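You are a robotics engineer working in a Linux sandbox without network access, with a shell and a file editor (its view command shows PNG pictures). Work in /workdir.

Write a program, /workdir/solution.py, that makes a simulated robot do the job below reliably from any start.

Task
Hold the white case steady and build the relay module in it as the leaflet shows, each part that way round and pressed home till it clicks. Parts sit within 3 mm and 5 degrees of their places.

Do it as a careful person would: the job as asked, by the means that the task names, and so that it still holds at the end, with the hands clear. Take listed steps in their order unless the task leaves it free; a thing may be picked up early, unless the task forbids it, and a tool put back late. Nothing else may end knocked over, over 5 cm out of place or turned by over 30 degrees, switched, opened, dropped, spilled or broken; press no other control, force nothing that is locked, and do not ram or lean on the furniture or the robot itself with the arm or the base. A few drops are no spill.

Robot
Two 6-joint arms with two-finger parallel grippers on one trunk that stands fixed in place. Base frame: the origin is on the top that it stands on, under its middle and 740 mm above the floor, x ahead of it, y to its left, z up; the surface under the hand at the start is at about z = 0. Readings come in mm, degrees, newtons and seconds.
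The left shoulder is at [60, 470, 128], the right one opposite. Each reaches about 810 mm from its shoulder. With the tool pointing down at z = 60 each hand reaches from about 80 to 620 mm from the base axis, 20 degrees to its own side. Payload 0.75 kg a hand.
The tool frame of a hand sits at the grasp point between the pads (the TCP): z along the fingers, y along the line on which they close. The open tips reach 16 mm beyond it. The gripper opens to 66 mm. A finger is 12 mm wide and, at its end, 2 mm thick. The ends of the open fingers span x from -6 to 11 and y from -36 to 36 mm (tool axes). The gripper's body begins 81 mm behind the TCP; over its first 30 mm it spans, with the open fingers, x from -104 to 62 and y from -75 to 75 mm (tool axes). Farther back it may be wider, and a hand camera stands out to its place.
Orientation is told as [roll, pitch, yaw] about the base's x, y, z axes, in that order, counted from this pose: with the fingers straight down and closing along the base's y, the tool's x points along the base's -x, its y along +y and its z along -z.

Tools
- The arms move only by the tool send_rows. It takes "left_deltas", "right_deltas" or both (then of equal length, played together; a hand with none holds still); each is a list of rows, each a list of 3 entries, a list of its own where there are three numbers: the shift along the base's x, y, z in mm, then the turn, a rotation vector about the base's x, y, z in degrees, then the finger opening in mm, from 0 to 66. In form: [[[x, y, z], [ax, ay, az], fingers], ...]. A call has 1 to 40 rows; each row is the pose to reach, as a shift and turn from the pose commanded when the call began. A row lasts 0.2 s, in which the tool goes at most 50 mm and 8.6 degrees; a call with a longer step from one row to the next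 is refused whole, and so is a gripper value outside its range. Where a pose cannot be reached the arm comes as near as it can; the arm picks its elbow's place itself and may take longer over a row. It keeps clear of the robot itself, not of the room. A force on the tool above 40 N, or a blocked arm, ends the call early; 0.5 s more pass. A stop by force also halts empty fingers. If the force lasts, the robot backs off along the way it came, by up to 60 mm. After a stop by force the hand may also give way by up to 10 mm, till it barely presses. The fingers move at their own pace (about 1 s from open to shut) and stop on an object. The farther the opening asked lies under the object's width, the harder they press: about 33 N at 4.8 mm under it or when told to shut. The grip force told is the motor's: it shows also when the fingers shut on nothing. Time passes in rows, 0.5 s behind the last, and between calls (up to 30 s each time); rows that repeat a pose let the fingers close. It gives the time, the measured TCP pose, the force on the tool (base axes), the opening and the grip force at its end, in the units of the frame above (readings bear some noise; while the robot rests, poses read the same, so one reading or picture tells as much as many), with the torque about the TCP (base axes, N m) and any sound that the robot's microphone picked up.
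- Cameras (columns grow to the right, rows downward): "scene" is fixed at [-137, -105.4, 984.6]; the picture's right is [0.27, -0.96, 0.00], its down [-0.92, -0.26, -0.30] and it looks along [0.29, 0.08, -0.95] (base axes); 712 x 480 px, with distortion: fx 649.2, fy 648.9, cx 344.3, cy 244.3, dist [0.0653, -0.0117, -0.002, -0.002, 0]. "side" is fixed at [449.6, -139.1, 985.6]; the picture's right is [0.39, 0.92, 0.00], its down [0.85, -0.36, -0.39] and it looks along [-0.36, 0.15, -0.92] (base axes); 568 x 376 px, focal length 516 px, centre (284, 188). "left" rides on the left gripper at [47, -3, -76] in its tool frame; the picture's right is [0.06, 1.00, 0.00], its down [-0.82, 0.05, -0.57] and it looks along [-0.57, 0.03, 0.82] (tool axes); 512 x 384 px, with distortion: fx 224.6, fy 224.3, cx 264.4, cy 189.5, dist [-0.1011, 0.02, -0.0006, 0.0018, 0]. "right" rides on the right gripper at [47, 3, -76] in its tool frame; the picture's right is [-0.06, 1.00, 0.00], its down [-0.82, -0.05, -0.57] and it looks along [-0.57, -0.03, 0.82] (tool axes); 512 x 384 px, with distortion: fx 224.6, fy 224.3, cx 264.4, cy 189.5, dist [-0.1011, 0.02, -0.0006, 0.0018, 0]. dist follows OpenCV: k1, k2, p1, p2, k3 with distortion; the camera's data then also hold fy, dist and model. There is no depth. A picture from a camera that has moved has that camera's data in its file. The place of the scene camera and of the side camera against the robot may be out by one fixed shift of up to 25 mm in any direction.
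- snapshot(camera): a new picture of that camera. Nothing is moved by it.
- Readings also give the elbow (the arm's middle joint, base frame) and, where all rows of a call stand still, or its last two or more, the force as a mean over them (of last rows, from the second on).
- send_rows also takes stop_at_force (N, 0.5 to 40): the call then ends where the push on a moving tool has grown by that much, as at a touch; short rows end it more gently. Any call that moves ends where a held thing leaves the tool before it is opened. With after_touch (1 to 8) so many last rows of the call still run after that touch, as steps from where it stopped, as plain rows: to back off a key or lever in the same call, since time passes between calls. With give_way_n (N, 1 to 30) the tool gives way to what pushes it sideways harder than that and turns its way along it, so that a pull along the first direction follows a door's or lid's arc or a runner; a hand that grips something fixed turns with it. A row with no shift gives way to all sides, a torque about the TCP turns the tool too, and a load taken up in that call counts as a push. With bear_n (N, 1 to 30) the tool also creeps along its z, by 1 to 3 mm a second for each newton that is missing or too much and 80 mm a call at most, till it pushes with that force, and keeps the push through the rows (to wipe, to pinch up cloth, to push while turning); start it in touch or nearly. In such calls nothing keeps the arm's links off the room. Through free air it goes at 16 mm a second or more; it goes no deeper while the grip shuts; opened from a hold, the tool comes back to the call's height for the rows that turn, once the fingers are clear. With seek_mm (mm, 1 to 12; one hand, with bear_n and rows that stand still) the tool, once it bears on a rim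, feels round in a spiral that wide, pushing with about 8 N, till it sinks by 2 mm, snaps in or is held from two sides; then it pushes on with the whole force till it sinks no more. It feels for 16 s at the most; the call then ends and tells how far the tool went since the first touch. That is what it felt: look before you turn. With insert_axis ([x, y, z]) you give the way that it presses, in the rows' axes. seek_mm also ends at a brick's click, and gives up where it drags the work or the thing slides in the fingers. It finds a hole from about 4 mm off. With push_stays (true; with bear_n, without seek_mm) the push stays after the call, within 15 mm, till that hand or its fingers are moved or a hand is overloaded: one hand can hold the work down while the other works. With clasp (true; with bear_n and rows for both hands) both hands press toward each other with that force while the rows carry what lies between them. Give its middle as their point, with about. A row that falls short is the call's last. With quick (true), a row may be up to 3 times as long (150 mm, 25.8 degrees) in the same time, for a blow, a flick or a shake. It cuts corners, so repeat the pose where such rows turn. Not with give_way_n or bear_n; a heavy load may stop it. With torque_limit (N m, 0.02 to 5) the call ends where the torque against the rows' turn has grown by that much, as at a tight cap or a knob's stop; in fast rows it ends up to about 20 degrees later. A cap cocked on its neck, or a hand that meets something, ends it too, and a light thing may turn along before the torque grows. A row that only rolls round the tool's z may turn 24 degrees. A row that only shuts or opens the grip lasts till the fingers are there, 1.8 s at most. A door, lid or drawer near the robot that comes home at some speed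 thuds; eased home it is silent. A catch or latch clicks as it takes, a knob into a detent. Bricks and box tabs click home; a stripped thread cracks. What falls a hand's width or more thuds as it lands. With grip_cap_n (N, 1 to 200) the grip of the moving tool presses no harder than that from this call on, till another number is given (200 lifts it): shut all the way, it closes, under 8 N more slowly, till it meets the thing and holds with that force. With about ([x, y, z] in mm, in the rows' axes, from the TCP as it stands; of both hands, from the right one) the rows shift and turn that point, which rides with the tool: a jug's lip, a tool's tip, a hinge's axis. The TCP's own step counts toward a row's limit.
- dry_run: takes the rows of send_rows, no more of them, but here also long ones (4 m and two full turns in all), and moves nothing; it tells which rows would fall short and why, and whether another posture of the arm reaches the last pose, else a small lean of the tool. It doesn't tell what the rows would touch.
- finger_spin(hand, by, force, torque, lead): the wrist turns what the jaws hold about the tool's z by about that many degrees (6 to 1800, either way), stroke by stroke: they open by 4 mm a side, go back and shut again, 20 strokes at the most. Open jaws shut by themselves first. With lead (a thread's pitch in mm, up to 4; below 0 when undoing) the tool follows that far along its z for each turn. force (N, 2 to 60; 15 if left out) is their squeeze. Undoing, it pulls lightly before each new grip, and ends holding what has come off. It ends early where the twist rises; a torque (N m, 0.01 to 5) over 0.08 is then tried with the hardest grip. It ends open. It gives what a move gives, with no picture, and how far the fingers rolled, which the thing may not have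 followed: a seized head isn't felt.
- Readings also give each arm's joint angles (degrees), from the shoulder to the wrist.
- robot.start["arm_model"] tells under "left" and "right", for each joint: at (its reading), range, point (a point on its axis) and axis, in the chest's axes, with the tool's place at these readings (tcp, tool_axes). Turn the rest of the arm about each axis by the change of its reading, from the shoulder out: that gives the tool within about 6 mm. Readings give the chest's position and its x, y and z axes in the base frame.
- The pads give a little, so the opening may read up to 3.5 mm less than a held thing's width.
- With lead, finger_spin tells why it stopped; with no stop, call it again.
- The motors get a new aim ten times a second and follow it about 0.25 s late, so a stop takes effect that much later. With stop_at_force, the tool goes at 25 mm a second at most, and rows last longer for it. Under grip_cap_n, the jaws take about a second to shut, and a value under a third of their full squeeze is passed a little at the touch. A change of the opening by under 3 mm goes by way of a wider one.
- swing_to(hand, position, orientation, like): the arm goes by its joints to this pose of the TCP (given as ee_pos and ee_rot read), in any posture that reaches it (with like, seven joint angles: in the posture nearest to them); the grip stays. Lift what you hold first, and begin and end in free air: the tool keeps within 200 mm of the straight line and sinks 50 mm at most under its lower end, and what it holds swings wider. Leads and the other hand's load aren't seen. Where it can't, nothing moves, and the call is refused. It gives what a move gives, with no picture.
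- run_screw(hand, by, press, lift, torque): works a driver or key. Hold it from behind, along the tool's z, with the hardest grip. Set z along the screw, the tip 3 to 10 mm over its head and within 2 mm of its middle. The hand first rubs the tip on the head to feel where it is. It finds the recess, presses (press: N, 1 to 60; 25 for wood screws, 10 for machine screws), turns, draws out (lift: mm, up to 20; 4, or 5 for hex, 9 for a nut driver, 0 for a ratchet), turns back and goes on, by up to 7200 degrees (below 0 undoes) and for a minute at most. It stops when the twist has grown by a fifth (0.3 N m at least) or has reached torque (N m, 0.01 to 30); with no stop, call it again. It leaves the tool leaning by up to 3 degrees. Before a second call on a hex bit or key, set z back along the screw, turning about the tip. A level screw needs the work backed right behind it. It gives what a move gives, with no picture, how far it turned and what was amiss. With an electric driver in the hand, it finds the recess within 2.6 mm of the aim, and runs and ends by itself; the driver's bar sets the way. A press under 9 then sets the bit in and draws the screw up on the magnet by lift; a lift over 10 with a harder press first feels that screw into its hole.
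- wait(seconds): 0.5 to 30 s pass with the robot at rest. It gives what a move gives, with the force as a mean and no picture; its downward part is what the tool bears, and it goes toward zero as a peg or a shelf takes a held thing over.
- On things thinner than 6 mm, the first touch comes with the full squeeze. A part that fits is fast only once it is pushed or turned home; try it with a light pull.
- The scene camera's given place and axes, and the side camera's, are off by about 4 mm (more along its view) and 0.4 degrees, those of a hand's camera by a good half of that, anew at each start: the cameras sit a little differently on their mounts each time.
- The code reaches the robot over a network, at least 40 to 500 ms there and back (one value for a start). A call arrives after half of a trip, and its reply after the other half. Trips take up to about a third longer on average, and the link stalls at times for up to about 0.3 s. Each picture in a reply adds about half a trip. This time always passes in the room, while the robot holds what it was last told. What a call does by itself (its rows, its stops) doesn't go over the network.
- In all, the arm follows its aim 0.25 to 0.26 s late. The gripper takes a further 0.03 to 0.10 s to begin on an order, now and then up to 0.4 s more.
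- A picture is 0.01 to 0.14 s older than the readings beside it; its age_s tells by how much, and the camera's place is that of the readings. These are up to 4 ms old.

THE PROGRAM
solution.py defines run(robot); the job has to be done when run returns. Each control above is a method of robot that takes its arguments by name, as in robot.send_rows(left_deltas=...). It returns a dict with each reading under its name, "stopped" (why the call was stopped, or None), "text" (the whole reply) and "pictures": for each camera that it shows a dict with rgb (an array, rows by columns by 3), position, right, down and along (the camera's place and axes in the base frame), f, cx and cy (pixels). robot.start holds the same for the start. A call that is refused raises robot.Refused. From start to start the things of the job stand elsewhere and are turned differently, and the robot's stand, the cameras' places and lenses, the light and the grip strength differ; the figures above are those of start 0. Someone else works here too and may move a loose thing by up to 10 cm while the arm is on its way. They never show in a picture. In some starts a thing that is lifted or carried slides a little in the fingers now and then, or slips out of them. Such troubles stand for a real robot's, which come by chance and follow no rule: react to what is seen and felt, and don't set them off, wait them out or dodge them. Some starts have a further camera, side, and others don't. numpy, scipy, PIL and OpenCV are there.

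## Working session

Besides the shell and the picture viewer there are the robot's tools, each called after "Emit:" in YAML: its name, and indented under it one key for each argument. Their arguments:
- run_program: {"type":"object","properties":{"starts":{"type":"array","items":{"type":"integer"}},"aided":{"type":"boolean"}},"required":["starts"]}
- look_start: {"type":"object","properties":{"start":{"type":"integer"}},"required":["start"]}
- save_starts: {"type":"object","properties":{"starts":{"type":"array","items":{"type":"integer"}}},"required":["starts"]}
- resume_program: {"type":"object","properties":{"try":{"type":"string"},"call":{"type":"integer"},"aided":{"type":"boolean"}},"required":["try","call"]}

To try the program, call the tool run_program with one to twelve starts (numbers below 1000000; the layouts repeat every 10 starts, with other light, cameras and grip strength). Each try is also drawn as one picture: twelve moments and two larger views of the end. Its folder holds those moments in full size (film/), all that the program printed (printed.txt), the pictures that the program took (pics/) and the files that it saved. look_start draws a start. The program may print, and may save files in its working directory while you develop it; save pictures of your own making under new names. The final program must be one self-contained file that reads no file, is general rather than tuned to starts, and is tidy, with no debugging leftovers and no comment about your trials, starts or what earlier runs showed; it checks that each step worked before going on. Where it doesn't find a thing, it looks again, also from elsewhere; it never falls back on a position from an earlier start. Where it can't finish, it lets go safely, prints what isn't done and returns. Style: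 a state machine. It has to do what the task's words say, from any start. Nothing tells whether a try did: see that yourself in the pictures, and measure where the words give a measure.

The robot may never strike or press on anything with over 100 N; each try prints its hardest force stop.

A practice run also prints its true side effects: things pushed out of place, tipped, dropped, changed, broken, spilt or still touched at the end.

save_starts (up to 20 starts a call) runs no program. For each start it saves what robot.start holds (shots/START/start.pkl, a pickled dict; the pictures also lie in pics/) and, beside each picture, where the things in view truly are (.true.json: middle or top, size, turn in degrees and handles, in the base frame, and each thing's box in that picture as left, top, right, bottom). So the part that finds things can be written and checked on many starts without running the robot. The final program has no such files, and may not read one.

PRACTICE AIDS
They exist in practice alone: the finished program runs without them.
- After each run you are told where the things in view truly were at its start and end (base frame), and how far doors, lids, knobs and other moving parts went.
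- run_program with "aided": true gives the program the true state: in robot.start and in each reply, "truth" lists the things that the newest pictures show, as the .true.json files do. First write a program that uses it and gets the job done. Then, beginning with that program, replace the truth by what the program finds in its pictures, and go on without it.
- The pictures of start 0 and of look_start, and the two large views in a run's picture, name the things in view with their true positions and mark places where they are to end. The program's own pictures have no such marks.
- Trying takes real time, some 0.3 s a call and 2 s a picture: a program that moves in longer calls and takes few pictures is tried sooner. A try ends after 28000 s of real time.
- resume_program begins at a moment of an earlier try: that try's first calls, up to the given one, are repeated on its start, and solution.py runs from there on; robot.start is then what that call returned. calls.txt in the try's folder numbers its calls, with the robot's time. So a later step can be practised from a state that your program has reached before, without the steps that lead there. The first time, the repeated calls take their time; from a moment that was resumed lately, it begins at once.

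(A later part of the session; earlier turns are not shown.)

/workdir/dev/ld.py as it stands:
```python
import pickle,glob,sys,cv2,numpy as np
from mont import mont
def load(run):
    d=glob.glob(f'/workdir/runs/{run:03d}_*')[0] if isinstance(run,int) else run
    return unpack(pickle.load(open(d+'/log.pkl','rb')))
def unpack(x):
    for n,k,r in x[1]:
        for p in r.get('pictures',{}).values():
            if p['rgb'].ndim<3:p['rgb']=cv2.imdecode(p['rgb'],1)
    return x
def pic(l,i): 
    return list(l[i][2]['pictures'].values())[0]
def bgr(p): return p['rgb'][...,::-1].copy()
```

```bash
cd /workdir/dev; cat sh.py; cat models.py c_models.py dims.py; cat dims.json
```

```text
"""python sh.py run call... : overlays of the fits made in those pictures"""
from ld import *
import os
def sh(run,calls,sc=1.5,cols=3,crop=None,lines=True,out='a',gamma=.75):
    d=sorted(glob.glob(f'/workdir/runs/{run}*'))[0];s,l=load(d);N=pickle.load(open(d+'/notes.pkl','rb'));ims=[]
    for c in calls:
        o=cv2.resize((255*(bgr(pic(l,c-1))/255)**gamma).astype(np.uint8),None,fx=sc,fy=sc,interpolation=cv2.INTER_CUBIC)
        for n in N:
            if n.get('call')==c-1 and lines:
                for p,q,w in zip(n['a'].astype(float),n['b'].astype(float),n['w']):cv2.line(o,tuple(np.round(((p+.5)*sc-.5)*16).astype(int)),tuple(np.round(((q+.5)*sc-.5)*16).astype(int)),(0,255,255) if w>.45 else (0,0,255),1,cv2.LINE_AA,4)
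        if crop:o=o[int(crop[1]*sc):int(crop[3]*sc),int(crop[0]*sc):int(crop[2]*sc)]
        ims.append(o)
    cv2.imwrite(f'/workdir/v/{out}.png',mont(ims,cols,1,calls))
if __name__=='__main__':
    kw=dict(a.split('=') for a in sys.argv[2:] if '=' in a)
    sh(sys.argv[1],[int(a) for a in sys.argv[2:] if '=' not in a],**{k:eval(v) for k,v in kw.items()})
def pocket_block(x0,x1,hy,z0,z1,zf,pockets,colour,floor=None):
    out=[];x=x0
    for cx,w,l in pockets:
        out+=[box(x,cx-w,-hy,hy,z0,z1,colour),box(cx-w,cx+w,l,hy,z0,z1,colour),box(cx-w,cx+w,-hy,-l,z0,z1,colour),box(cx-w,cx+w,-l,l,0.1,zf,floor or colour)];x=cx+w
    return out+[box(x,x1,-hy,hy,z0,z1,colour)]
def pieces(name,D):
    class d:pass
    d.__dict__;d=type('d',(),D)
    if name=='board':
        X,Y,c,t=d.pcb_x,d.pcb_y,d.cham,d.pcb_t
        P=[prism([(-X,-Y),(X,-Y),(X,Y),(-X+c,Y),(-X,Y-c)],0,t,'pcb')]
        P+=pocket_block(d.sl0,d.sl1,d.sl_y,t,d.s_z,d.p_z,[(d.rp0+k*d.rpp,d.rp_w,d.rp_l) for k in range(4)],'socket')
        P+=pocket_block(d.sr0,d.sr1,d.sr_y,t,d.s_z,d.p_z,[(d.c_x,d.c_w,d.c_l),(d.r_x,d.r_w,d.r_l),(d.f_x,d.f_w,d.f_l)],'socket')
        P+=[box(d.hs_x-d.hs_c,d.hs_x+d.hs_c,-d.hs_y,d.hs_y,t,d.hs_z,'fins')]
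        for y in np.linspace(-d.hs_y+d.fin/2,d.hs_y-d.fin/2,8):P+=[box(d.hs_x-d.hs_w,d.hs_x+d.hs_w,y-d.fin/2,y+d.fin/2,t,d.hs_z,'fins')]
        for x in (d.h_x0,d.h_x1):
            for s in (-1,1):
                P+=[box(x-d.h_w,x+d.h_w,s*d.h_y0,s*d.hp_y,t,d.h_z,'header'),
                    box(x-d.h_w,x+d.h_w,s*d.hp_y,s*d.h_y1,d.hp_z1,d.h_z,'header'),box(x-d.h_w,x+d.h_w,s*d.hp_y,s*d.h_y1,t,d.hp_z0,'header'),
                    box(x-d.h_w,x-d.hp_w,s*d.hp_y,s*d.h_y1,d.hp_z0,d.hp_z1,'header'),box(x+d.h_w,x+d.hp_w,s*d.hp_y,s*d.h_y1,d.hp_z0,d.hp_z1,'header')]
        return P
    if name=='case':
        X,Y,x,y=d.case_x,d.case_y,d.in_x,d.in_y
        P=[box(-x,x,-y,y,0,d.floor,'white'),box(-d.rib_x,d.rib_x,-d.rib_y,d.rib_y,d.floor,d.rib_z,'white')]
        for s in(-1,1):
            P+=[box(-X,X,s*y,s*Y,0,14,'white'),box(s*x,s*X,-y,y,0,14,'white'),box(s*X,s*d.ear_x,-d.ear_y,d.ear_y,0,14,'white'),dot(s*d.hole_x,0,d.hole_r,14,'hole'),box(-d.led_x,d.led_x,s*d.led_y0,s*d.led_y1,d.floor,d.rib_z,'white')]
        return P+[prism([(-x,y),(-x,y-d.key),(-x+d.key,y)],d.floor,14,'key')]
    if name=='hood':
        X,Y,Z=d.hood_x,d.hood_y,d.hood_z
        P=pocket_block(-X,X,Y,0,Z,d.wz,[((d.w0+d.w1)/2,(d.w1-d.w0)/2,d.wy)],'hood')
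        return P+[patch(d.b0,d.b1,-Y+.1,Y-.1,Z,'band')]+[patch(d.v0,d.v1,d.vy+k*d.vp-d.vw,d.vy+k*d.vp+d.vw,Z,'ink') for k in range(6)]
    if name[:3]=='tip':return pieces('fingers',{**D,'gap':float(name[3:])})[::2]
    if name=='roots':return pieces('fingers',D)[1::2]
    if name=='fingers':
        P=[]
        for s in(-1,1):
            g=d.gap/2+d.f_y0
            R=lambda r:[(x,s*(g+y),z) for x,y,z in r]
            P+=[loft(R([(d.fa_x,0,d.fa_z),(d.fb_x,0,d.fb_z),(d.fb_x,d.f_t,d.fb_z),(d.fa_x,d.f_t,d.fa_z)]),R([(d.fd_x,d.fd_y,-52),(d.fc_x,d.fc_y,-52),(-15,d.fe_y,-52),(d.fe_x,d.fe_y,-52)]),'finger')]
            P+=[loft(*[R([(x,y,z) for x,z in[(-25,-50),(18,-40),(27,-48),(29,-60),(20,-80),(-25,-80)]]) for y in(6,45)],'finger')]
        return P
    if name=='leaflet':return [loft([(-210,-96,0),(210,-96,0),(210,45,265),(-210,45,265)],[(-210,-94,0),(210,-94,0),(210,47,265),(-210,47,265)],'white')]
    if name=='tray':return [box(-d.tray_x,d.tray_x,-d.tray_y,d.tray_y,0,d.tray_z,'tray')]
    def part(k,c):
        g=lambda n:D[k+'_'+n]
        return [box(-g('w'),g('w'),-g('l'),g('l'),g('f'),g('h'),c),box(-g('fw'),g('fw'),-g('fl'),g('fl'),0,g('f'),'black')]
    if name in('orange','blue'):return part('rel',name)
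    if name=='fuse':return part('fus','yellow')
    if name=='converter':return part('con','silver')+[patch(-d.con_lw,d.con_lw,-d.con_ll,d.con_ll,d.con_h,'label')]
    if name=='radio':return part('rad','red')+[patch(-d.rad_lw,d.rad_lw,d.rad_l0,d.rad_l1,d.rad_h,'label'),dot(0,d.rad_d,d.rad_r,d.rad_h+.5,'gold')]
    if name=='display':
        return [box(-d.dis_x,d.dis_x,-d.dis_y,d.dis_y,d.dis_f,d.dis_h,'black'),box(-d.dis_fx,d.dis_fx,-d.dis_fy,d.dis_fy,0,d.dis_f,'black'),patch(-d.sc_x,d.sc_x,d.sc_y0,d.sc_y1,d.dis_h,'screen')]+[dot(k*d.bt_x,d.bt_y,d.bt_r,d.dis_h+.5,'label') for k in(-1,0,1)]
    if name=='plug':
        return [box(-d.pl_w,d.pl_w,d.pl_b,d.pl_m,0,d.pl_h,'plug'),box(-d.pl_nw,d.pl_nw,d.pl_m,d.pl_n,d.pl_z0,d.pl_z1,'plug')]+[dot(k*d.pl_sp,d.pl_sy,d.pl_sr,d.pl_h,'screw') for k in(-1.5,-.5,.5,1.5)]+[box(k*d.pl_sp-d.pl_hw,k*d.pl_sp+d.pl_hw,d.pl_b-.05,d.pl_b,d.pl_h0,d.pl_h1,'hole') for k in(-1.5,-.5,.5,1.5)]
def layout(name,D):
    d=type('d',(),D)
    if name=='kit':
        return [('tray',shift())]+[(c,shift(d.t_r0+k*d.t_rp,d.t_ry,d.t_z)) for k,c in enumerate(('orange','blue','blue','orange'))]+[(n,shift(x,d.t_my,d.t_z)) for n,x in(('radio',d.t_rad),('converter',d.t_con),('fuse',d.t_fus),('display',d.t_dis))]
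    if name[:4]=='unit':
        seq=[('orange',-63),('blue',-46),('blue',-29),('orange',-12),('converter',27),('fuse',63),('radio',46)]
        L=[('case',shift()),('board',shift(z=d.b_z))]+[(n,shift(x,0,d.so_z)) for n,x in seq]+[('hood',shift(z=d.ho_z)),('display',shift(d.di_x,d.di_y,d.di_z))]
        L+=[('plug',upright(x,s*d.pg_y,d.pg_z,90+90*s)) for s in(-1,1) for x in(-36,36)]
        return L[:int(name[4:])+1]
    return [(name,shift())]
SHAPES={k:Shape(pieces(k,D),5 if k in('board','case','hood','tray') else 3.5) for k in 'case board hood tray orange blue converter radio fuse display plug leaflet'.split()}
def finger_shapes(gap):
    P=pieces('fingers',{**D,'gap':gap});return Shape(P[::2]),Shape(P[1::2])
D=dict(
 pcb_t=1.6,pcb_x=76.5,pcb_y=42.5,cham=11.,
 s_z=9.6,sl0=-72.5,sl1=-2.,sl_y=16.,rp0=-62.7,rpp=17.1,rp_w=4.85,rp_l=11.3,
 sr0=18.,sr1=71.5,sr_y=17.5,c_x=28.,c_w=5.9,c_l=13.3,r_x=47.3,r_w=2.6,r_l=14.,f_x=64.2,f_w=3.6,f_l=8.,p_z=3.,
 hs_x=7.5,hs_w=7.,hs_y=20.,hs_z=32.,hs_c=2.,fin=1.6,
 h_x0=-36.,h_x1=36.,h_w=13.5,h_y0=29.,h_y1=42.5,h_z=15.,hp_w=10.,hp_z0=4.,hp_z1=12.,hp_y=34.,
 case_x=80.,case_y=46.,in_x=77.,in_y=43.,ear_x=102.,ear_y=12.,floor=2.,rib_z=6.,rib_x=71.,rib_y=3.,led_y0=37.,led_y1=43.,led_x=77.,key=10.,hole_x=91.,hole_r=3.,
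 hood_x=76.5,hood_y=28.,hood_z=48.,b0=-72.,b1=-55.5,v0=-45.,v1=-8.6,vy=0.,vp=4.,vw=.8,w0=20.8,w1=53.5,wy=10.,wz=42.,
 tray_x=100.,tray_y=52.,tray_z=12.,
 rel_w=6.35,rel_l=14.5,rel_h=32.,rel_f=7.,rel_fw=4.5,rel_fl=11.,
 con_w=8.,con_l=16.,con_h=29.,con_f=7.,con_fw=5.5,con_fl=13.,con_lw=5.5,con_ll=13.,
 rad_w=6.5,rad_l=16.,rad_h=33.,rad_f=7.,rad_fw=2.2,rad_fl=13.5,rad_lw=5.,rad_l0=-15.,rad_l1=4.,rad_d=10.,rad_r=3.,
 fus_w=6.,fus_l=11.,fus_h=28.,fus_f=7.,fus_fw=3.2,fus_fl=7.6,
 dis_x=26.,dis_y=19.,dis_h=19.,dis_f=7.,dis_fx=16.,dis_fy=9.5,sc_x=21.,sc_y0=-3.,sc_y1=15.,bt_x=14.,bt_y=-11.,bt_r=3.5,
 pl_w=11.,pl_h=13.,pl_b=-13.,pl_m=5.,pl_n=13.,pl_nw=9.5,pl_z0=2.5,pl_z1=10.5,pl_sy=-7.,pl_sp=5.,pl_sr=1.7,pl_hw=1.6,pl_h0=3.5,pl_h1=8.,
 gap=66.,f_y0=0.,fa_x=7.5,fa_z=16.,fb_x=-4.,fb_z=14.,f_t=2.,fc_x=-22.,fc_y=4.,fd_x=21.,fd_y=4.,fe_x=21.,fe_y=38.,
 b_z=8.,so_z=12.4,ho_z=9.6,di_x=36.,di_y=0.,di_z=50.6,pg_y=47.3,pg_z=16.2,
 t_r0=-72.,t_rp=48.,t_ry=30.,t_my=-30.,t_rad=-75.,t_con=-31.,t_fus=7.,t_dis=67.,t_z=5.,
)
{"pcb_t": 1.6, "pcb_x": 76.5, "pcb_y": 42.5, "cham": 12.024, "s_z": 10.181, "sl0": -72.233, "sl1": -1.658, "sl_y": 15.961, "rp0": -63, "rpp": 17, "rp_w": 4.5, "rp_l": 10.8, "sr0": 16.375, "sr1": 71.049, "sr_y": 17.999, "c_x": 27, "c_w": 5.539, "c_l": 12.963, "r_x": 46, "r_w": 2.627, "r_l": 14.1, "f_x": 63, "f_w": 3.397, "f_l": 8.082, "p_z": 1.7, "hs_x": 5.9, "hs_w": 6.954, "hs_y": 19.959, "hs_z": 31.67, "hs_c": 2.053, "fin": 1.182, "h_x0": -36, "h_x1": 36, "h_w": 12.9, "h_y0": 28.594, "h_y1": 42.537, "h_z": 20.47, "hp_w": 10.191, "hp_z0": 11.374, "hp_z1": 17.962, "hp_y": 34.0, "case_x": 80.0, "case_y": 46.0, "in_x": 77.0, "in_y": 42.495, "ear_x": 102.0, "ear_y": 11.955, "floor": 2.518, "rib_z": 7.375, "rib_x": 70.173, "rib_y": 2.835, "led_y0": 37.225, "led_y1": 42.5, "led_x":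 77.444, "key": 10.878, "hole_x": 91.045, "hole_r": 2.901, "hood_x": 76.5, "hood_y": 28.0, "hood_z": 48.0, "b0": -72.156, "b1": -55.908, "v0": -45.794, "v1": -9.484, "vy": 0.065, "vp": 4.027, "vw": 0.947, "w0": 19.8, "w1": 52.532, "wy": 9.658, "wz": 40.069, "tray_x": 100, "tray_y": 55, "tray_z": 12, "rel_w": 6.25, "rel_l": 14.4, "rel_h": 31.5, "rel_f": 7.0, "rel_fw": 4.1, "rel_fl": 10.4, "con_w": 7.9, "con_l": 15.9, "con_h": 28.5, "con_f": 7.0, "con_fw": 5.5, "con_fl": 13.0, "con_lw": 6, "con_ll": 14, "rad_w": 5.924, "rad_l": 15.755, "rad_h": 31.5, "rad_f": 7.0, "rad_fw": 2.2, "rad_fl": 13.5, "rad_lw": 5.632, "rad_l0": -14.852, "rad_l1": 4.79, "rad_d": 10.311, "rad_r": 2.955, "fus_w": 5.971, "fus_l": 10.946, "fus_h": 27.5, "fus_f": 7.0, "fus_fw": 3.2, "fus_fl": 7.6, "dis_x": 25.58, "dis_y": 18.987, "dis_h": 19.051, "dis_f": 7.0, "dis_fx": 16.0, "dis_fy": 9.5, "sc_x": 20.987, "sc_y0": -3.172, "sc_y1": 15.005, "bt_x": 13.967, "bt_y": -11.03, "bt_r": 3.504, "pl_w": 11.0, "pl_h": 12.76, "pl_b": -12.935, "pl_m": 4.796, "pl_n": 12.875, "pl_nw": 9.625, "pl_z0": 2.973, "pl_z1": 9.838, "pl_sy": -6.308, "pl_sp": 5.136, "pl_sr": 1.869, "pl_hw": 1.6, "pl_h0": 3.5, "pl_h1": 8.0, "gap": 66.0, "f_y0": 0, "fa_x": 8.424, "fa_z": 15.754, "fb_x": -1.795, "fb_z": 16.212, "f_t": 0.9, "fc_x": -25.44, "fc_y": 6.316, "fd_x": 21.0, "fd_y": 4.0, "fe_x": 21.557, "fe_y": 31.592, "t_r0": -71.2, "t_rp": 48, "t_ry": 30, "t_my": -30, "t_rad": -75, "t_con": -31, "t_fus": 7, "t_dis": 67, "t_z": 5.0, "so_z": 12.7}
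```

```bash
cd /workdir; cat src/b_solid.py src/d_view.py src/d_wsearch.py
```

```text
# ----------------------------------------------------------------------------
# Solid models: convex pieces with a colour each, which rays can be cast at.
# ----------------------------------------------------------------------------

COLOURS = {
    'table': (122, 154, 178), 'white': (228, 228, 226), 'key': (222, 70, 56),
    'pcb': (44, 106, 62), 'header': (74, 160, 80), 'socket': (60, 58, 62),
    'hole': (30, 30, 32), 'fins': (215, 215, 220), 'hood': (184, 186, 192),
    'band': (44, 96, 186), 'ink': (55, 55, 58), 'tray': (62, 61, 66),
    'orange': (226, 122, 38), 'blue': (44, 86, 180), 'silver': (175, 176, 182),
    'red': (170, 40, 36), 'yellow': (216, 184, 40), 'label': (225, 225, 228),
    'gold': (200, 160, 70), 'black': (48, 47, 52), 'screen': (150, 178, 145),
    'plug': (74, 165, 84), 'screw': (150, 150, 150), 'finger': (30, 31, 33),
}
NAMES = list(COLOURS)
PALETTE = np.array([COLOURS[name] for name in NAMES], np.float32)
SIDE_SHADE = 0.62
MAX_PLANES = 12


def prism(outline, z0, z1, colour):
    """A convex, counter-clockwise outline raised from z0 to z1."""
    outline = np.array(outline, float)
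    after = np.roll(outline, -1, axis=0)
    normals = (after - outline)[:, ::-1] * [1, -1]
    normals /= np.linalg.norm(normals, axis=1, keepdims=True)
    planes = [[0, 0, 1, z1], [0, 0, -1, -z0]]
    planes += [[n[0], n[1], 0, n @ p] for n, p in zip(normals, outline)]
    edges = [[[*p, z1], [*q, z1]] for p, q in zip(outline, after)]
    if z1 - z0 > 0.5:
        edges += [[[*p, z0], [*q, z0]] for p, q in zip(outline, after)]
        edges += [[[*p, z0], [*p, z1]] for p in outline]
    return np.array(planes, float), np.array(edges, float), colour


def box(x0, x1, y0, y1, z0, z1, colour):
    (x0, x1), (y0, y1) = sorted((x0, x1)), sorted((y0, y1))
    return prism([(x0, y0), (x1, y0), (x1, y1), (x0, y1)], z0, z1, colour)


def patch(x0, x1, y0, y1, z, colour):
    return box(x0, x1, y0, y1, z, z + 0.05, colour)


def dot(x, y, radius, z, colour):
    angles = np.radians(np.arange(8) * 45 + 22.5)
    return prism(np.c_[x + radius * np.cos(angles), y + radius * np.sin(angles)], z, z + 0.05, colour)


def loft(first, second, colour):
    """The convex body between two rings of as many corners."""
    first, second = np.array(first, float), np.array(second, float)
    planes = np.unique((ConvexHull(np.r_[first, second]).equations * [1, 1, 1, -1]).round(5), axis=0)
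    edges = np.stack([np.r_[first, second, first],
                      np.r_[np.roll(first, 1, axis=0), np.roll(second, 1, axis=0), second]], axis=1)
    return planes, edges, colour


class Shape:
    """Convex pieces, with their edges cut into short lengths."""

    def __init__(self, pieces, spacing=5.0):
        self.planes = np.zeros((len(pieces), MAX_PLANES, 4), np.float32)
        self.planes[:, :, 3] = 1
        for k, (planes, _, _) in enumerate(pieces):
            self.planes[k, :len(planes)] = planes
        self.colours = np.array([NAMES.index(colour) for _, _, colour in pieces])
        self.edges = np.concatenate([edges for _, edges, _ in pieces])
        spans = self.edges[:, 1] - self.edges[:, 0]
        counts = np.maximum(1, np.round(np.linalg.norm(spans, axis=1) / spacing)).astype(int)
        self.edge_of = np.repeat(np.arange(len(counts)), counts)
        self.along = np.concatenate([(np.arange(n) + 0.5) / n for n in counts])
        self.points = self.edges[self.edge_of, 0] + spans[self.edge_of] * self.along[:, None]
        self.halves = (spans / counts[:, None] / 2)[self.edge_of]
        corners = self.edges.reshape(-1, 3)
        self.low, self.high = corners.min(axis=0), corners.max(axis=0)
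        self.middle = (self.low + self.high) / 2


def cast(bodies, origin, rays):
    """First hits of rays on (shape, pose) pairs: depth, colour number and normal."""
    depth = np.full(len(rays), np.inf, np.float32)
    colour = np.full(len(rays), NAMES.index('table'))
    normal = np.zeros((len(rays), 3), np.float32)
    for shape, pose in bodies:
        start = apply(inverse(pose), origin).astype(np.float32)
        local = (rays @ pose[:3, :3]).astype(np.float32) + np.float32(1e-9)
        low, high = (shape.low - 0.1 - start) / local, (shape.high + 0.1 - start) / local
        near = np.flatnonzero(np.minimum(low, high).max(axis=1) < np.maximum(low, high).min(axis=1))
        if not len(near):
            continue
        planes = shape.planes.transpose(1, 0, 2)
        slope = planes[:, :, :3] @ local[near].T + np.float32(1e-12)
        reach = (planes[:, :, 3] - planes[:, :, :3] @ start)[:, :, None] / slope
        entries = np.where(slope < 0, reach, -np.inf)
        enter, leave = entries.max(axis=0), np.where(slope > 0, reach, np.inf).min(axis=0)
        enter = np.where((enter < leave) & (enter > 0), enter, np.inf)
        piece, index = enter.argmin(axis=0), np.arange(len(near))
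        closer = enter[piece, index] < depth[near]
        piece, index = piece[closer], index[closer]
        face = entries[:, piece, index].argmax(axis=0)
        depth[near[index]] = enter[piece, index]
        colour[near[index]] = shape.colours[piece]
        normal[near[index]] = shape.planes[piece, face, :3] @ pose[:3, :3].T
    return depth, colour, normal


# ----------------------------------------------------------------------------
# Seeing: fitting a model's edges to a picture gives its pose in the camera.
# ----------------------------------------------------------------------------


class View:
    """One picture with its lens. All model poses in it are in the camera's frame."""

    def __init__(self, picture):
        self.rgb = np.asarray(picture['rgb'], np.float32)
        self.smooth = cv2.GaussianBlur(self.rgb, (0, 0), 0.7)
        self.size = np.array(self.rgb.shape[1::-1])
        self.focal = np.array([picture['f'], picture.get('fy', picture['f'])])
        self.centre = np.array([picture['cx'], picture['cy']]) - PIXEL_ORIGIN
        self.dist = np.array(picture.get('dist', np.zeros(5)), float)
        axes = np.array([picture['right'], picture['down'], picture['along']], float).T
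        self.given = shift(*picture['position'])
        self.given[:3, :3] = Rotation.from_matrix(axes).as_matrix()
        self.eye, self.fingers, self.colours = None, [], None

    @property
    def pose(self):
        return self.eye.pose() if self.eye else self.given

    def project(self, points):
        depth = np.maximum(points[..., 2], 1.0)
        x, y = points[..., 0] / depth, points[..., 1] / depth
        k1, k2, p1, p2, k3 = self.dist[:5]
        r2 = np.minimum(x * x + y * y, 4.0)
        gain = 1 + r2 * (k1 + r2 * (k2 + r2 * k3))
        u = x * gain + 2 * p1 * x * y + p2 * (r2 + 2 * x * x)
        v = y * gain + 2 * p2 * x * y + p1 * (r2 + 2 * y * y)
        return np.stack([u, v], axis=-1) * self.focal + self.centre

    def inside(self, pixels, margin=2):
        return ((pixels > margin) & (pixels < self.size - 1 - margin)).all(axis=-1)

    def sample(self, pixels):
        flat = pixels.reshape(len(pixels), -1, 2).astype(np.float32)
        found = cv2.remap(self.smooth, flat[..., 0], flat[..., 1], cv2.INTER_LINEAR,
                          borderMode=cv2.BORDER_REPLICATE)
        return found.reshape(*pixels.shape[:-1], 3)


def unit(vectors):
    return vectors / np.maximum(np.linalg.norm(vectors, axis=-1, keepdims=True), 1e-9)


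class Edges:
    """The lengths of edge that a group of bodies should show, and the contrast across each."""

    def __init__(self, view, group, pose, others, up):
        bodies = [(shape, pose @ place) for shape, place in group] + list(others)
        points = np.concatenate([apply(place, shape.points) for shape, place in group])
        halves = np.concatenate([shape.halves @ place[:3, :3].T for shape, place in group])
        seen, half = apply(pose, points), halves @ pose[:3, :3].T
        span = view.project(seen + half) - view.project(seen - half)
        keep = np.flatnonzero(view.inside(view.project(seen), 4) & (seen[:, 2] > 20)
                              & (np.linalg.norm(span, axis=1) > 1.5))
        distance = np.linalg.norm(seen[keep], axis=1)
        keep = keep[cast(bodies + view.fingers, np.zeros(3), unit(seen[keep]))[0] > distance - 0.6]
        rays, across = unit(seen[keep]), unit(np.cross(seen[keep], half[keep]))
        rays = np.r_[rays + across * 1.3 / view.focal[0], rays - across * 1.3 / view.focal[0]]
        depth, colour, normal = cast(bodies + view.fingers, np.zeros(3), rays)
        level = np.where(normal.any(axis=1), np.abs(normal @ up), 1.0)
        shade = np.log(PALETTE[colour] * (SIDE_SHADE + (1 - SIDE_SHADE) * level)[:, None] + 15)
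        n = len(keep)
        contrast = shade[:n] - shade[n:]
        same = colour[:n] == colour[n:]
        height = (rays * normal).sum(axis=1) * np.minimum(depth, 1e4)
        flat = same & ((normal[:n] * normal[n:]).sum(axis=1) > 0.9) & (np.abs(height[:n] - height[n:]) < 2)
        own = NAMES.index('finger') in group[0][0].colours
        at_finger = (colour[:n] == NAMES.index('finger')) | (colour[n:] == NAMES.index('finger'))
        good = ~flat & (~same if own else ~at_finger)
        self.index = keep[good]
        self.points, self.halves = points[self.index], halves[self.index]
        self.across = across[good] @ pose[:3, :3]
        shiny = colour == NAMES.index('silver')
        self.contrast, self.same = contrast[good], (same | shiny[:n] | shiny[n:])[good]
        self.length = np.linalg.norm(span[self.index], axis=1)

    def measure(self, view, pose, reach):
        """Samples the picture across each length: how much each offset looks like that edge."""
        seen, half = apply(pose, self.points), self.halves @ pose[:3, :3].T
        self.pixels = view.project(seen)
        span = (view.project(seen + half) - view.project(seen - half)) / 2
        self.normals = unit(span)[:, ::-1] * [1, -1]
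        towards = view.project(seen + 0.1 * self.across @ pose[:3, :3].T) - self.pixels
        self.normals *= np.sign((towards * self.normals).sum(axis=1))[:, None]
        offsets, taps = np.arange(-reach - 2, reach + 3), np.linspace(-0.75, 0.75, 5)
        grid = (self.pixels[:, None, None] + self.normals[:, None, None] * offsets[:, None, None]
                + span[:, None, None] * taps[:, None])
        profile = view.sample(grid).mean(axis=2)
        rise = profile[:, 2:] - profile[:, :-2]
        relative = rise / ((profile[:, 2:] + profile[:, :-2]) / 2 + 25)
        brightness = self.contrast.mean(axis=1)
        hue = self.contrast - brightness[:, None]
        sure = np.where(self.same, 0.0, np.clip(np.abs(brightness) / 0.5, 0, 1))
        light = relative.mean(axis=2) * np.where(brightness < 0, -1, 1)[:, None]
        wrong_way = np.where(self.same, 0.7, 0.6 - 1.1 * sure)[:, None]
        tint = (relative * unit(hue)[:, None]).sum(axis=2)
        tinted = np.clip(np.linalg.norm(hue, axis=1) / 0.3, 0, 1)[:, None]
        response = (np.where(light > 0, light, -light * wrong_way) * (1 - 0.6 * tinted * (1 - sure[:, None]))
                    + 1.5 * tinted * tint)
        peak = (response[:, 1:-1] > response[:, :-2]) & (response[:, 1:-1] >= response[:, 2:])
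        self.strength = np.clip((response[:, 1:-1] - 0.02) / 0.12, 0, 1)
        self.strength *= view.inside(grid[:, 2:-2, 2], 1)
        rival = cv2.dilate(response.astype(np.float32), np.ones((1, 9), np.uint8))[:, 1:-1]
        self.peaks = self.strength * peak * np.clip(response[:, 1:-1] / np.maximum(rival, 1e-6), 0, 1)
        steep = np.linalg.norm(rise, axis=2)
        self.spots = offsets[2:-2] + summit(response)
        near = np.abs(summit(steep, 1.5))
        self.spots = np.where(near < 1.3, offsets[2:-2] + summit(steep, 1.5), self.spots)
        self.reach = reach

    def offsets(self, view, pose):
        return ((view.project(apply(pose, self.points)) - self.pixels) * self.normals).sum(axis=1)

    def slopes(self, view, pose, pivot):
        """Change of each offset with a twist of the group about a frame of its own."""
        base = self.offsets(view, pose)
        nudged = [pose @ pivot @ from_twist(0.01 * axis) @ inverse(pivot) for axis in np.eye(6)]
        return base, np.stack([self.offsets(view, p) - base for p in nudged], axis=1) / 0.01

    def match(self, offsets, blur):
        """For each length, the residual to the edges found near it, and a weight."""
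        gaps = self.spots - offsets[:, None]
        odds = self.peaks * np.exp(-0.5 * (gaps / blur) ** 2)
        total = odds.sum(axis=1)
        return (odds * gaps).sum(axis=1) / (total + 1e-9), total / (total + 0.25)


def summit(values, limit=0.5):
    """Sub-sample place of the top of a parabola through each three neighbours."""
    bend = 2 * values[:, 1:-1] - values[:, :-2] - values[:, 2:]
    place = 0.5 * (values[:, 2:] - values[:, :-2]) / np.maximum(bend, 1e-6)
    return np.where(bend > 0, np.clip(place, -limit, limit), limit)


class Fit:
    def __init__(self, pose, support=0.0, count=0, spread=None, edges=None):
        self.pose, self.support, self.count, self.edges = pose, support, count, edges
        self.spread = np.full(6, np.inf) if spread is None else spread


def fit(view, group, guess, doubt, others=(), pivot=None, up=None, reach=10):
    """Refines the pose of a rigid group of bodies in the camera's frame.

    doubt: how far off the guess may be (mm and degrees, in the pivot's axes).
    """
    pivot = shift(*group[0][0].middle) if pivot is None else pivot
    up = guess[:3, 2] if up is None else up
    doubt, twist = np.array(doubt, float), np.zeros(6)

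    def posed(values):
        return guess @ pivot @ from_twist(values) @ inverse(pivot)

    rounds = ((reach, (2.5, 1.8, 1.4)), (5, (1.4, 1.1, 0.9)), (3, (0.9, 0.8, 0.8)))
    for number, (span, blurs) in enumerate(rounds):
        if number < 2:
            edges = Edges(view, group, posed(twist), others, up)
            if len(edges.points) < 8:
                return Fit(guess)
            worth = np.clip(edges.length / 8, 0.3, 1) * np.where(edges.same, 0.5, 1)
        edges.measure(view, posed(twist), span)
        if number == 0 and reach > 4:
            twist = best_start(edges, edges.slopes(view, guess, pivot)[1], doubt, worth)
        for blur in blurs:
            offsets, slopes = edges.slopes(view, posed(twist), pivot)
            residual, weight = edges.match(offsets, blur)
            weighted = slopes.T * (weight * worth / EDGE_NOISE ** 2)
            information = weighted @ slopes + np.diag(doubt ** -2.0)
            twist = twist + np.linalg.solve(information, weighted @ residual - twist / doubt ** 2)
    edges.residual, edges.weight = edges.match(edges.offsets(view, posed(twist)), 0.8)
    support = float((edges.weight * worth).sum() / worth.sum() / 0.8)
    spread = np.sqrt(np.diag(np.linalg.inv(information)))
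    return Fit(posed(twist), support, len(worth), spread, edges)


def best_start(edges, slopes, doubt, worth):
    """The twist that lays most edges on the picture's, by sampling ever nearer the best ones."""
    random = np.random.default_rng(0)
    rows = np.arange(len(worth))[:, None]
    field = np.pad(edges.peaks, ((0, 0), (1, 1))).astype(np.float32)
    best, scale = np.zeros((1, 6)), 1.0
    for count, width in ((2500, 1.6), (900, 1.3), (500, 1.0)):
        trials = np.r_[best, best[random.integers(len(best), size=count)]
                       + random.normal(size=(count, 6)) * doubt * scale]
        soft = np.minimum(cv2.GaussianBlur(field, (9, 1), width) * 2.5 * width, 1) * worth[:, None]
        soft[:, [0, -1]] = 0
        columns = np.clip(np.rint(slopes @ trials.T).astype(int) + edges.reach + 1, 0, field.shape[1] - 1)
        score = soft[rows, columns].sum(axis=0) / worth.sum() - 0.004 * ((trials / doubt) ** 2).sum(axis=1)
        best, scale = trials[np.argsort(-score)[:12]], scale * 0.35
    return best[0]


PIXEL_ORIGIN = 0.0
EDGE_NOISE = 1.0
# ----------------------------------------------------------------------------
# Searching: a model's colours are tried all over the table.
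# ----------------------------------------------------------------------------

FAMILIES = (('table',), ('white', 'fins', 'hood', 'silver', 'label', 'screen'), ('socket', 'tray', 'black'),
            ('pcb', 'header', 'plug'), ('band', 'blue'), ('key', 'red'), ('orange',), ('yellow',))
FAMILY = np.array([next((k for k, names in enumerate(FAMILIES) if name in names), -1) for name in NAMES])


def soft(value, limit, width):
    return 0.5 + 0.5 * np.tanh((value - limit) / width)


class Colours:
    """How much each pixel of a view looks like each family of colours."""

    def __init__(self, view, covers, balls):
        self.view = view
        logs = np.log(cv2.GaussianBlur(view.rgb, (0, 0), 0.8) + 8)
        red, green = logs[..., 0] - logs[..., 2], logs[..., 1] - logs[..., 2]
        table = (red > -0.7) & (red < -0.14) & (green > -0.33) & (green < -0.02) & (logs[..., 2] > 4.4)
        if table.mean() > 0.02:
            logs += np.log(PALETTE[0] + 8) - np.median(logs[table], axis=0)
        light = logs.mean(axis=2) - np.log(PALETTE[0] + 8).mean()
        warmth, verdure = logs[..., 0] - logs[..., 2], logs[..., 1] - logs[..., ::2].mean(axis=2)
        warm, blue = soft(warmth, 0.3, 0.15), soft(-warmth, 0.68, 0.14)
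        green = soft(verdure, 0.2, 0.07) * (1 - warm)
        plain = (1 - warm) * (1 - blue) * (1 - green)
        dark, lit, cool = soft(-light, 0.45, 0.15), soft(light, -0.9, 0.15), soft(-warmth, 0.235, 0.05)
        yellow, red = soft(verdure / np.maximum(warmth, 0.3), 0.26, 0.08), soft(-verdure, 0.09, 0.06)
        bluish = soft(-warmth, 0.235 + 0.25 * np.clip(light, -0.4, 0), 0.05)
        self.maps = np.stack([plain * lit * bluish, plain * lit * (1 - cool), plain * dark, green, blue,
                              warm * red, warm * (1 - red) * (1 - yellow), warm * yellow], axis=2)
        self.maps[..., 5] = cv2.dilate(self.maps[..., 5], np.ones((5, 5), np.uint8))
        glare = cv2.dilate(soft(view.smooth.min(axis=2), 240, 8), np.ones((5, 5), np.uint8))
        self.maps = np.maximum(self.maps, 0.5 * glare[..., None])
        self.maps[self.covered(view.fingers + covers, balls)] = -1

    def covered(self, bodies, balls):
        view = self.view
        columns, rows = np.meshgrid(*[np.arange(2, side, 4.0) for side in view.size])
        pixels = (np.c_[columns.ravel(), rows.ravel()] - view.centre) / view.focal
        flat = cv2.undistortPoints(pixels[:, None], np.eye(3), view.dist)[:, 0]
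        hit = np.isfinite(cast(bodies, np.zeros(3), unit(np.c_[flat, np.ones(len(flat))]))[0])
        hit = cv2.dilate(hit.reshape(rows.shape).astype(np.uint8), np.ones((3, 3), np.uint8))
        hidden = cv2.resize(hit, tuple(view.size), interpolation=cv2.INTER_NEAREST)
        for centre, ball in zip(apply(inverse(view.pose), balls[:, :3]), balls):
            if centre[2] > max(60, 0.6 * norm(centre[:2])):
                radius = int((ball[3] + 8) * view.focal[0] / centre[2])
                cv2.circle(hidden, tuple(int(value) for value in view.project(centre)), radius, 1, -1)
        hidden = hidden > 0
        hidden[[0, -1]] = hidden[:, [0, -1]] = True
        return hidden

    def scores(self, pattern, pose, shifts=np.zeros((1, 3)), doubt=0.07):
        """How well a pattern matches, for each shift of a pose in the camera's frame; doubt counts for what is hidden."""
        points, family, parts, shares = pattern
        spots = self.view.project(apply(pose, points) + shifts[:, None])
        spots = np.clip(spots + 0.5, 0, self.view.size - 1).astype(np.int32)
        values = self.maps[spots[..., 1], spots[..., 0], family]
        in_sight = (values >= 0).astype(np.float32) @ parts
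        matches, weights = np.maximum(values, 0) @ parts / (in_sight + 1e-6), in_sight * shares
        share = weights.sum(axis=1)
        return np.exp(((np.log(matches + 0.04) * weights).sum(axis=1) - 0.07 - (doubt - 0.07) * (1 - share)) / (share + 0.06))


def pattern_of(group, eye, floor, count):
    """Points of a group, and of the table round its foot, as seen from eye.

    They fall into parts by colour and by side, and every part has to match.
    """
    outline = np.concatenate([apply(place, shape.points) for shape, place in group])
    feet = eye[:2] + (outline[:, :2] - eye[:2]) * (eye[2] - floor) / np.maximum(eye[2] - outline[:, 2:], 60)
    low, high = np.maximum(feet.min(axis=0), -240), np.minimum(feet.max(axis=0), 240)
    spacing = np.sqrt(np.prod(np.maximum(high - low, 10)) / (8 * count))
    rim = int(np.clip(9 / spacing, 2, 9))
    xs, ys = np.meshgrid(*[np.arange(a - rim * spacing, b + rim * spacing, spacing) for a, b in zip(low, high)])
    ground = np.c_[xs.ravel(), ys.ravel(), np.full(xs.size, floor)]
    rays = unit(ground - eye)
    depth, colour, _ = cast(group, eye, rays)
    hit = np.isfinite(depth)
    points = np.where(hit[:, None], eye + rays * np.minimum(depth, 1e5)[:, None], ground)
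    near = cv2.dilate(hit.reshape(xs.shape).astype(np.uint8), np.ones((2 * rim + 1,) * 2, np.uint8)).ravel() > 0
    near &= cKDTree(outline[outline[:, 2] < floor + 16]).query(points)[0] < np.where(hit, 80, 45)
    family, part = FAMILY[colour], 4 * FAMILY[colour]
    near &= family >= 0
    for large in np.flatnonzero(np.bincount(family[near], minlength=1) > 0.15 * near.sum()):
        own = points[near & (family == large), :2]
        x, y = ((points[:, :2] - own.mean(axis=0)) / (own.std(axis=0) + 1)).T
        part += (family == large) * (2 * (x > y) + (x > -y))
    kinds = np.unique(part[near])
    members = [np.flatnonzero(near & (part == kind)) for kind in kinds]
    roots = np.sqrt(np.bincount(family[near]))
    shares = np.maximum(roots / roots.sum(), np.minimum(0.05 * roots, 0.13))[kinds // 4] / np.bincount(kinds // 4)[kinds // 4]
    shares /= shares.sum()
    random = np.random.default_rng(2)
    picks = [random.permutation(chosen)[:int(np.ceil(count * share))] for chosen, share in zip(members, shares)]
    parts = np.repeat(np.eye(len(picks), dtype=np.float32), [len(chosen) for chosen in picks], axis=0)
    picks = np.concatenate(picks)
    return points[picks], family[picks], parts / parts.sum(axis=0), shares


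def grid_of(middle, reach, spacing):
    ticks = [np.arange(-(side // spacing), side // spacing + 1) * spacing for side in np.broadcast_to(reach, 2)]
    return np.array([[middle[0] + x, middle[1] + y, 0] for x in ticks[0] for y in ticks[1]])


def candidates(colours, group, base, middle, reach, yaws, count):
    """Likely poses of a group that lies like base, anywhere within reach of the middle."""
    view, camera, eye = colours.view, inverse(colours.view.pose), colours.view.pose[:3, 3]
    size = norm(group[0][0].high[:2] - group[0][0].low[:2])
    spacing = np.clip(size / 14, 4, 12)
    group = [(shape, base @ place) for shape, place in group]

    def seen_at(spot, yaw, points):
        return pattern_of(group, apply(inverse(upright(*spot, yaw)), eye), 0, points)

    def swept(pattern, spots, yaw):
        return colours.scores(pattern, camera @ turn(z=yaw), spots @ camera[:3, :3].T, 0.6 if size < 80 else 0.07)

    spots = grid_of(middle, reach, spacing)
    spots = spots[view.inside(view.project(apply(camera, spots)), -60)]
    if not len(spots):
        return []
    scores = np.array([swept(seen_at(spots.mean(axis=0), yaw, 80), spots, yaw) for yaw in yaws])
    found = []
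    for _ in range(count):
        row, column = np.unravel_index(scores.argmax(), scores.shape)
        spot, yaw = spots[column], yaws[row]
        scores[:, np.linalg.norm(spots - spot, axis=1) < max(size / 3, 18)] = 0
        for fineness in (2, 5):
            pattern, near = seen_at(spot, yaw, 240), grid_of(spot, 4.1 * spacing / fineness, spacing / fineness)
            turns = yaw + np.arange(-3, 4) * 8 / fineness
            local = np.array([swept(pattern, near, turned) for turned in turns])
            row, column = np.unravel_index(local.argmax(), local.shape)
            spot, yaw = near[column], turns[row]
        found.append((float(local.max()), upright(*spot, yaw) @ base))
    return sorted(found, key=lambda pair: -pair[0])
```

```bash
cd /workdir/dev; python3 sh.py 040_start53 338 347 sc=2.2 cols=2 crop=100,0,420,384 out=a; python3 sh.py 040_start53 338 347 sc=2.2 cols=2 crop=100,0,420,384 out=b lines=False
```

```text
Traceback (most recent call last):
  File "/workdir/dev/sh.py", line 16, in <module>
    sh(sys.argv[1],[int(a) for a in sys.argv[2:] if '=' not in a],**{k:eval(v) for k,v in kw.items()})
                                                                       ~~~~^^^
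  File "<string>", line 1, in <module>
NameError: name 'a' is not defined
Traceback (most recent call last):
  File "/workdir/dev/sh.py", line 16, in <module>
    sh(sys.argv[1],[int(a) for a in sys.argv[2:] if '=' not in a],**{k:eval(v) for k,v in kw.items()})
                                                                       ~~~~^^^
  File "<string>", line 1, in <module>
NameError: name 'b' is not defined
```

```bash
cd /workdir; ls; wc -l src/*.py dev/*.py | tail -80; cat dev/mkexp.sh
```

```text
dev
old
pics
runs
shots
solution.py
src
start0
v
    78 src/a_geom.py
   107 src/b_solid.py
   198 src/d_view.py
   138 src/d_wsearch.py
   235 src/e_kin.py
   252 src/f_arm.py
   148 src/g_things.py
   106 src/g_world.py
   288 src/h_job.py
   251 src/i_plan.py
   195 src/j_work.py
   227 src/k_job.py
    26 dev/aimfit.py
    18 dev/aims.py
     3 dev/c_models.py
    48 dev/dimfit.py
    19 dev/dims.py
    50 dev/e1.py
     2 dev/e10.py
    41 dev/e11.py
    12 dev/e2.py
    22 dev/e20.py
     2 dev/e21.py
     1 dev/e22.py
    49 dev/e3.py
    16 dev/e4.py
    29 dev/e5.py
    19 dev/e6.py
    25 dev/e7.py
    32 dev/e8.py
    13 dev/e9.py
   180 dev/e_arm_old.py
     5 dev/ed.py
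    97 dev/exp_head.py
    13 dev/fit_fingers.py
    24 dev/ikdata.py
    48 dev/ikfit.py
    35 dev/ikfit2.py
    28 dev/items.py
    16 dev/jerr.py
    16 dev/jl.py
     9 dev/keep.py
    29 dev/kin0.py
    14 dev/lag.py
    13 dev/ld.py
    20 dev/leads.py
    22 dev/lib0.py
    64 dev/models.py
    15 dev/mont.py
    35 dev/p.py
    24 dev/plan_lib.py
    15 dev/plan_test.py
    13 dev/plot.py
    39 dev/probe_fit.py
    21 dev/prs.py
    13 dev/pt.py
    39 dev/q.py
    27 dev/replay.py
    24 dev/search_test.py
    16 dev/seat.py
    16 dev/sh.py
    10 dev/snd.py
    17 dev/st2.py
    10 dev/stats.py
    24 dev/stiff.py
     4 dev/t.py
    20 dev/vz.py
  3665 total
cd /workdir; (echo "import sys"; cat src/a_geom.py src/b_solid.py dev/dims.py; echo "D.update($(cat dev/dims.json))"; cat dev/models.py dev/c_models.py src/[d-z]_*.py dev/exp_head.py "$@") > ${OUT:-solution.py}
```

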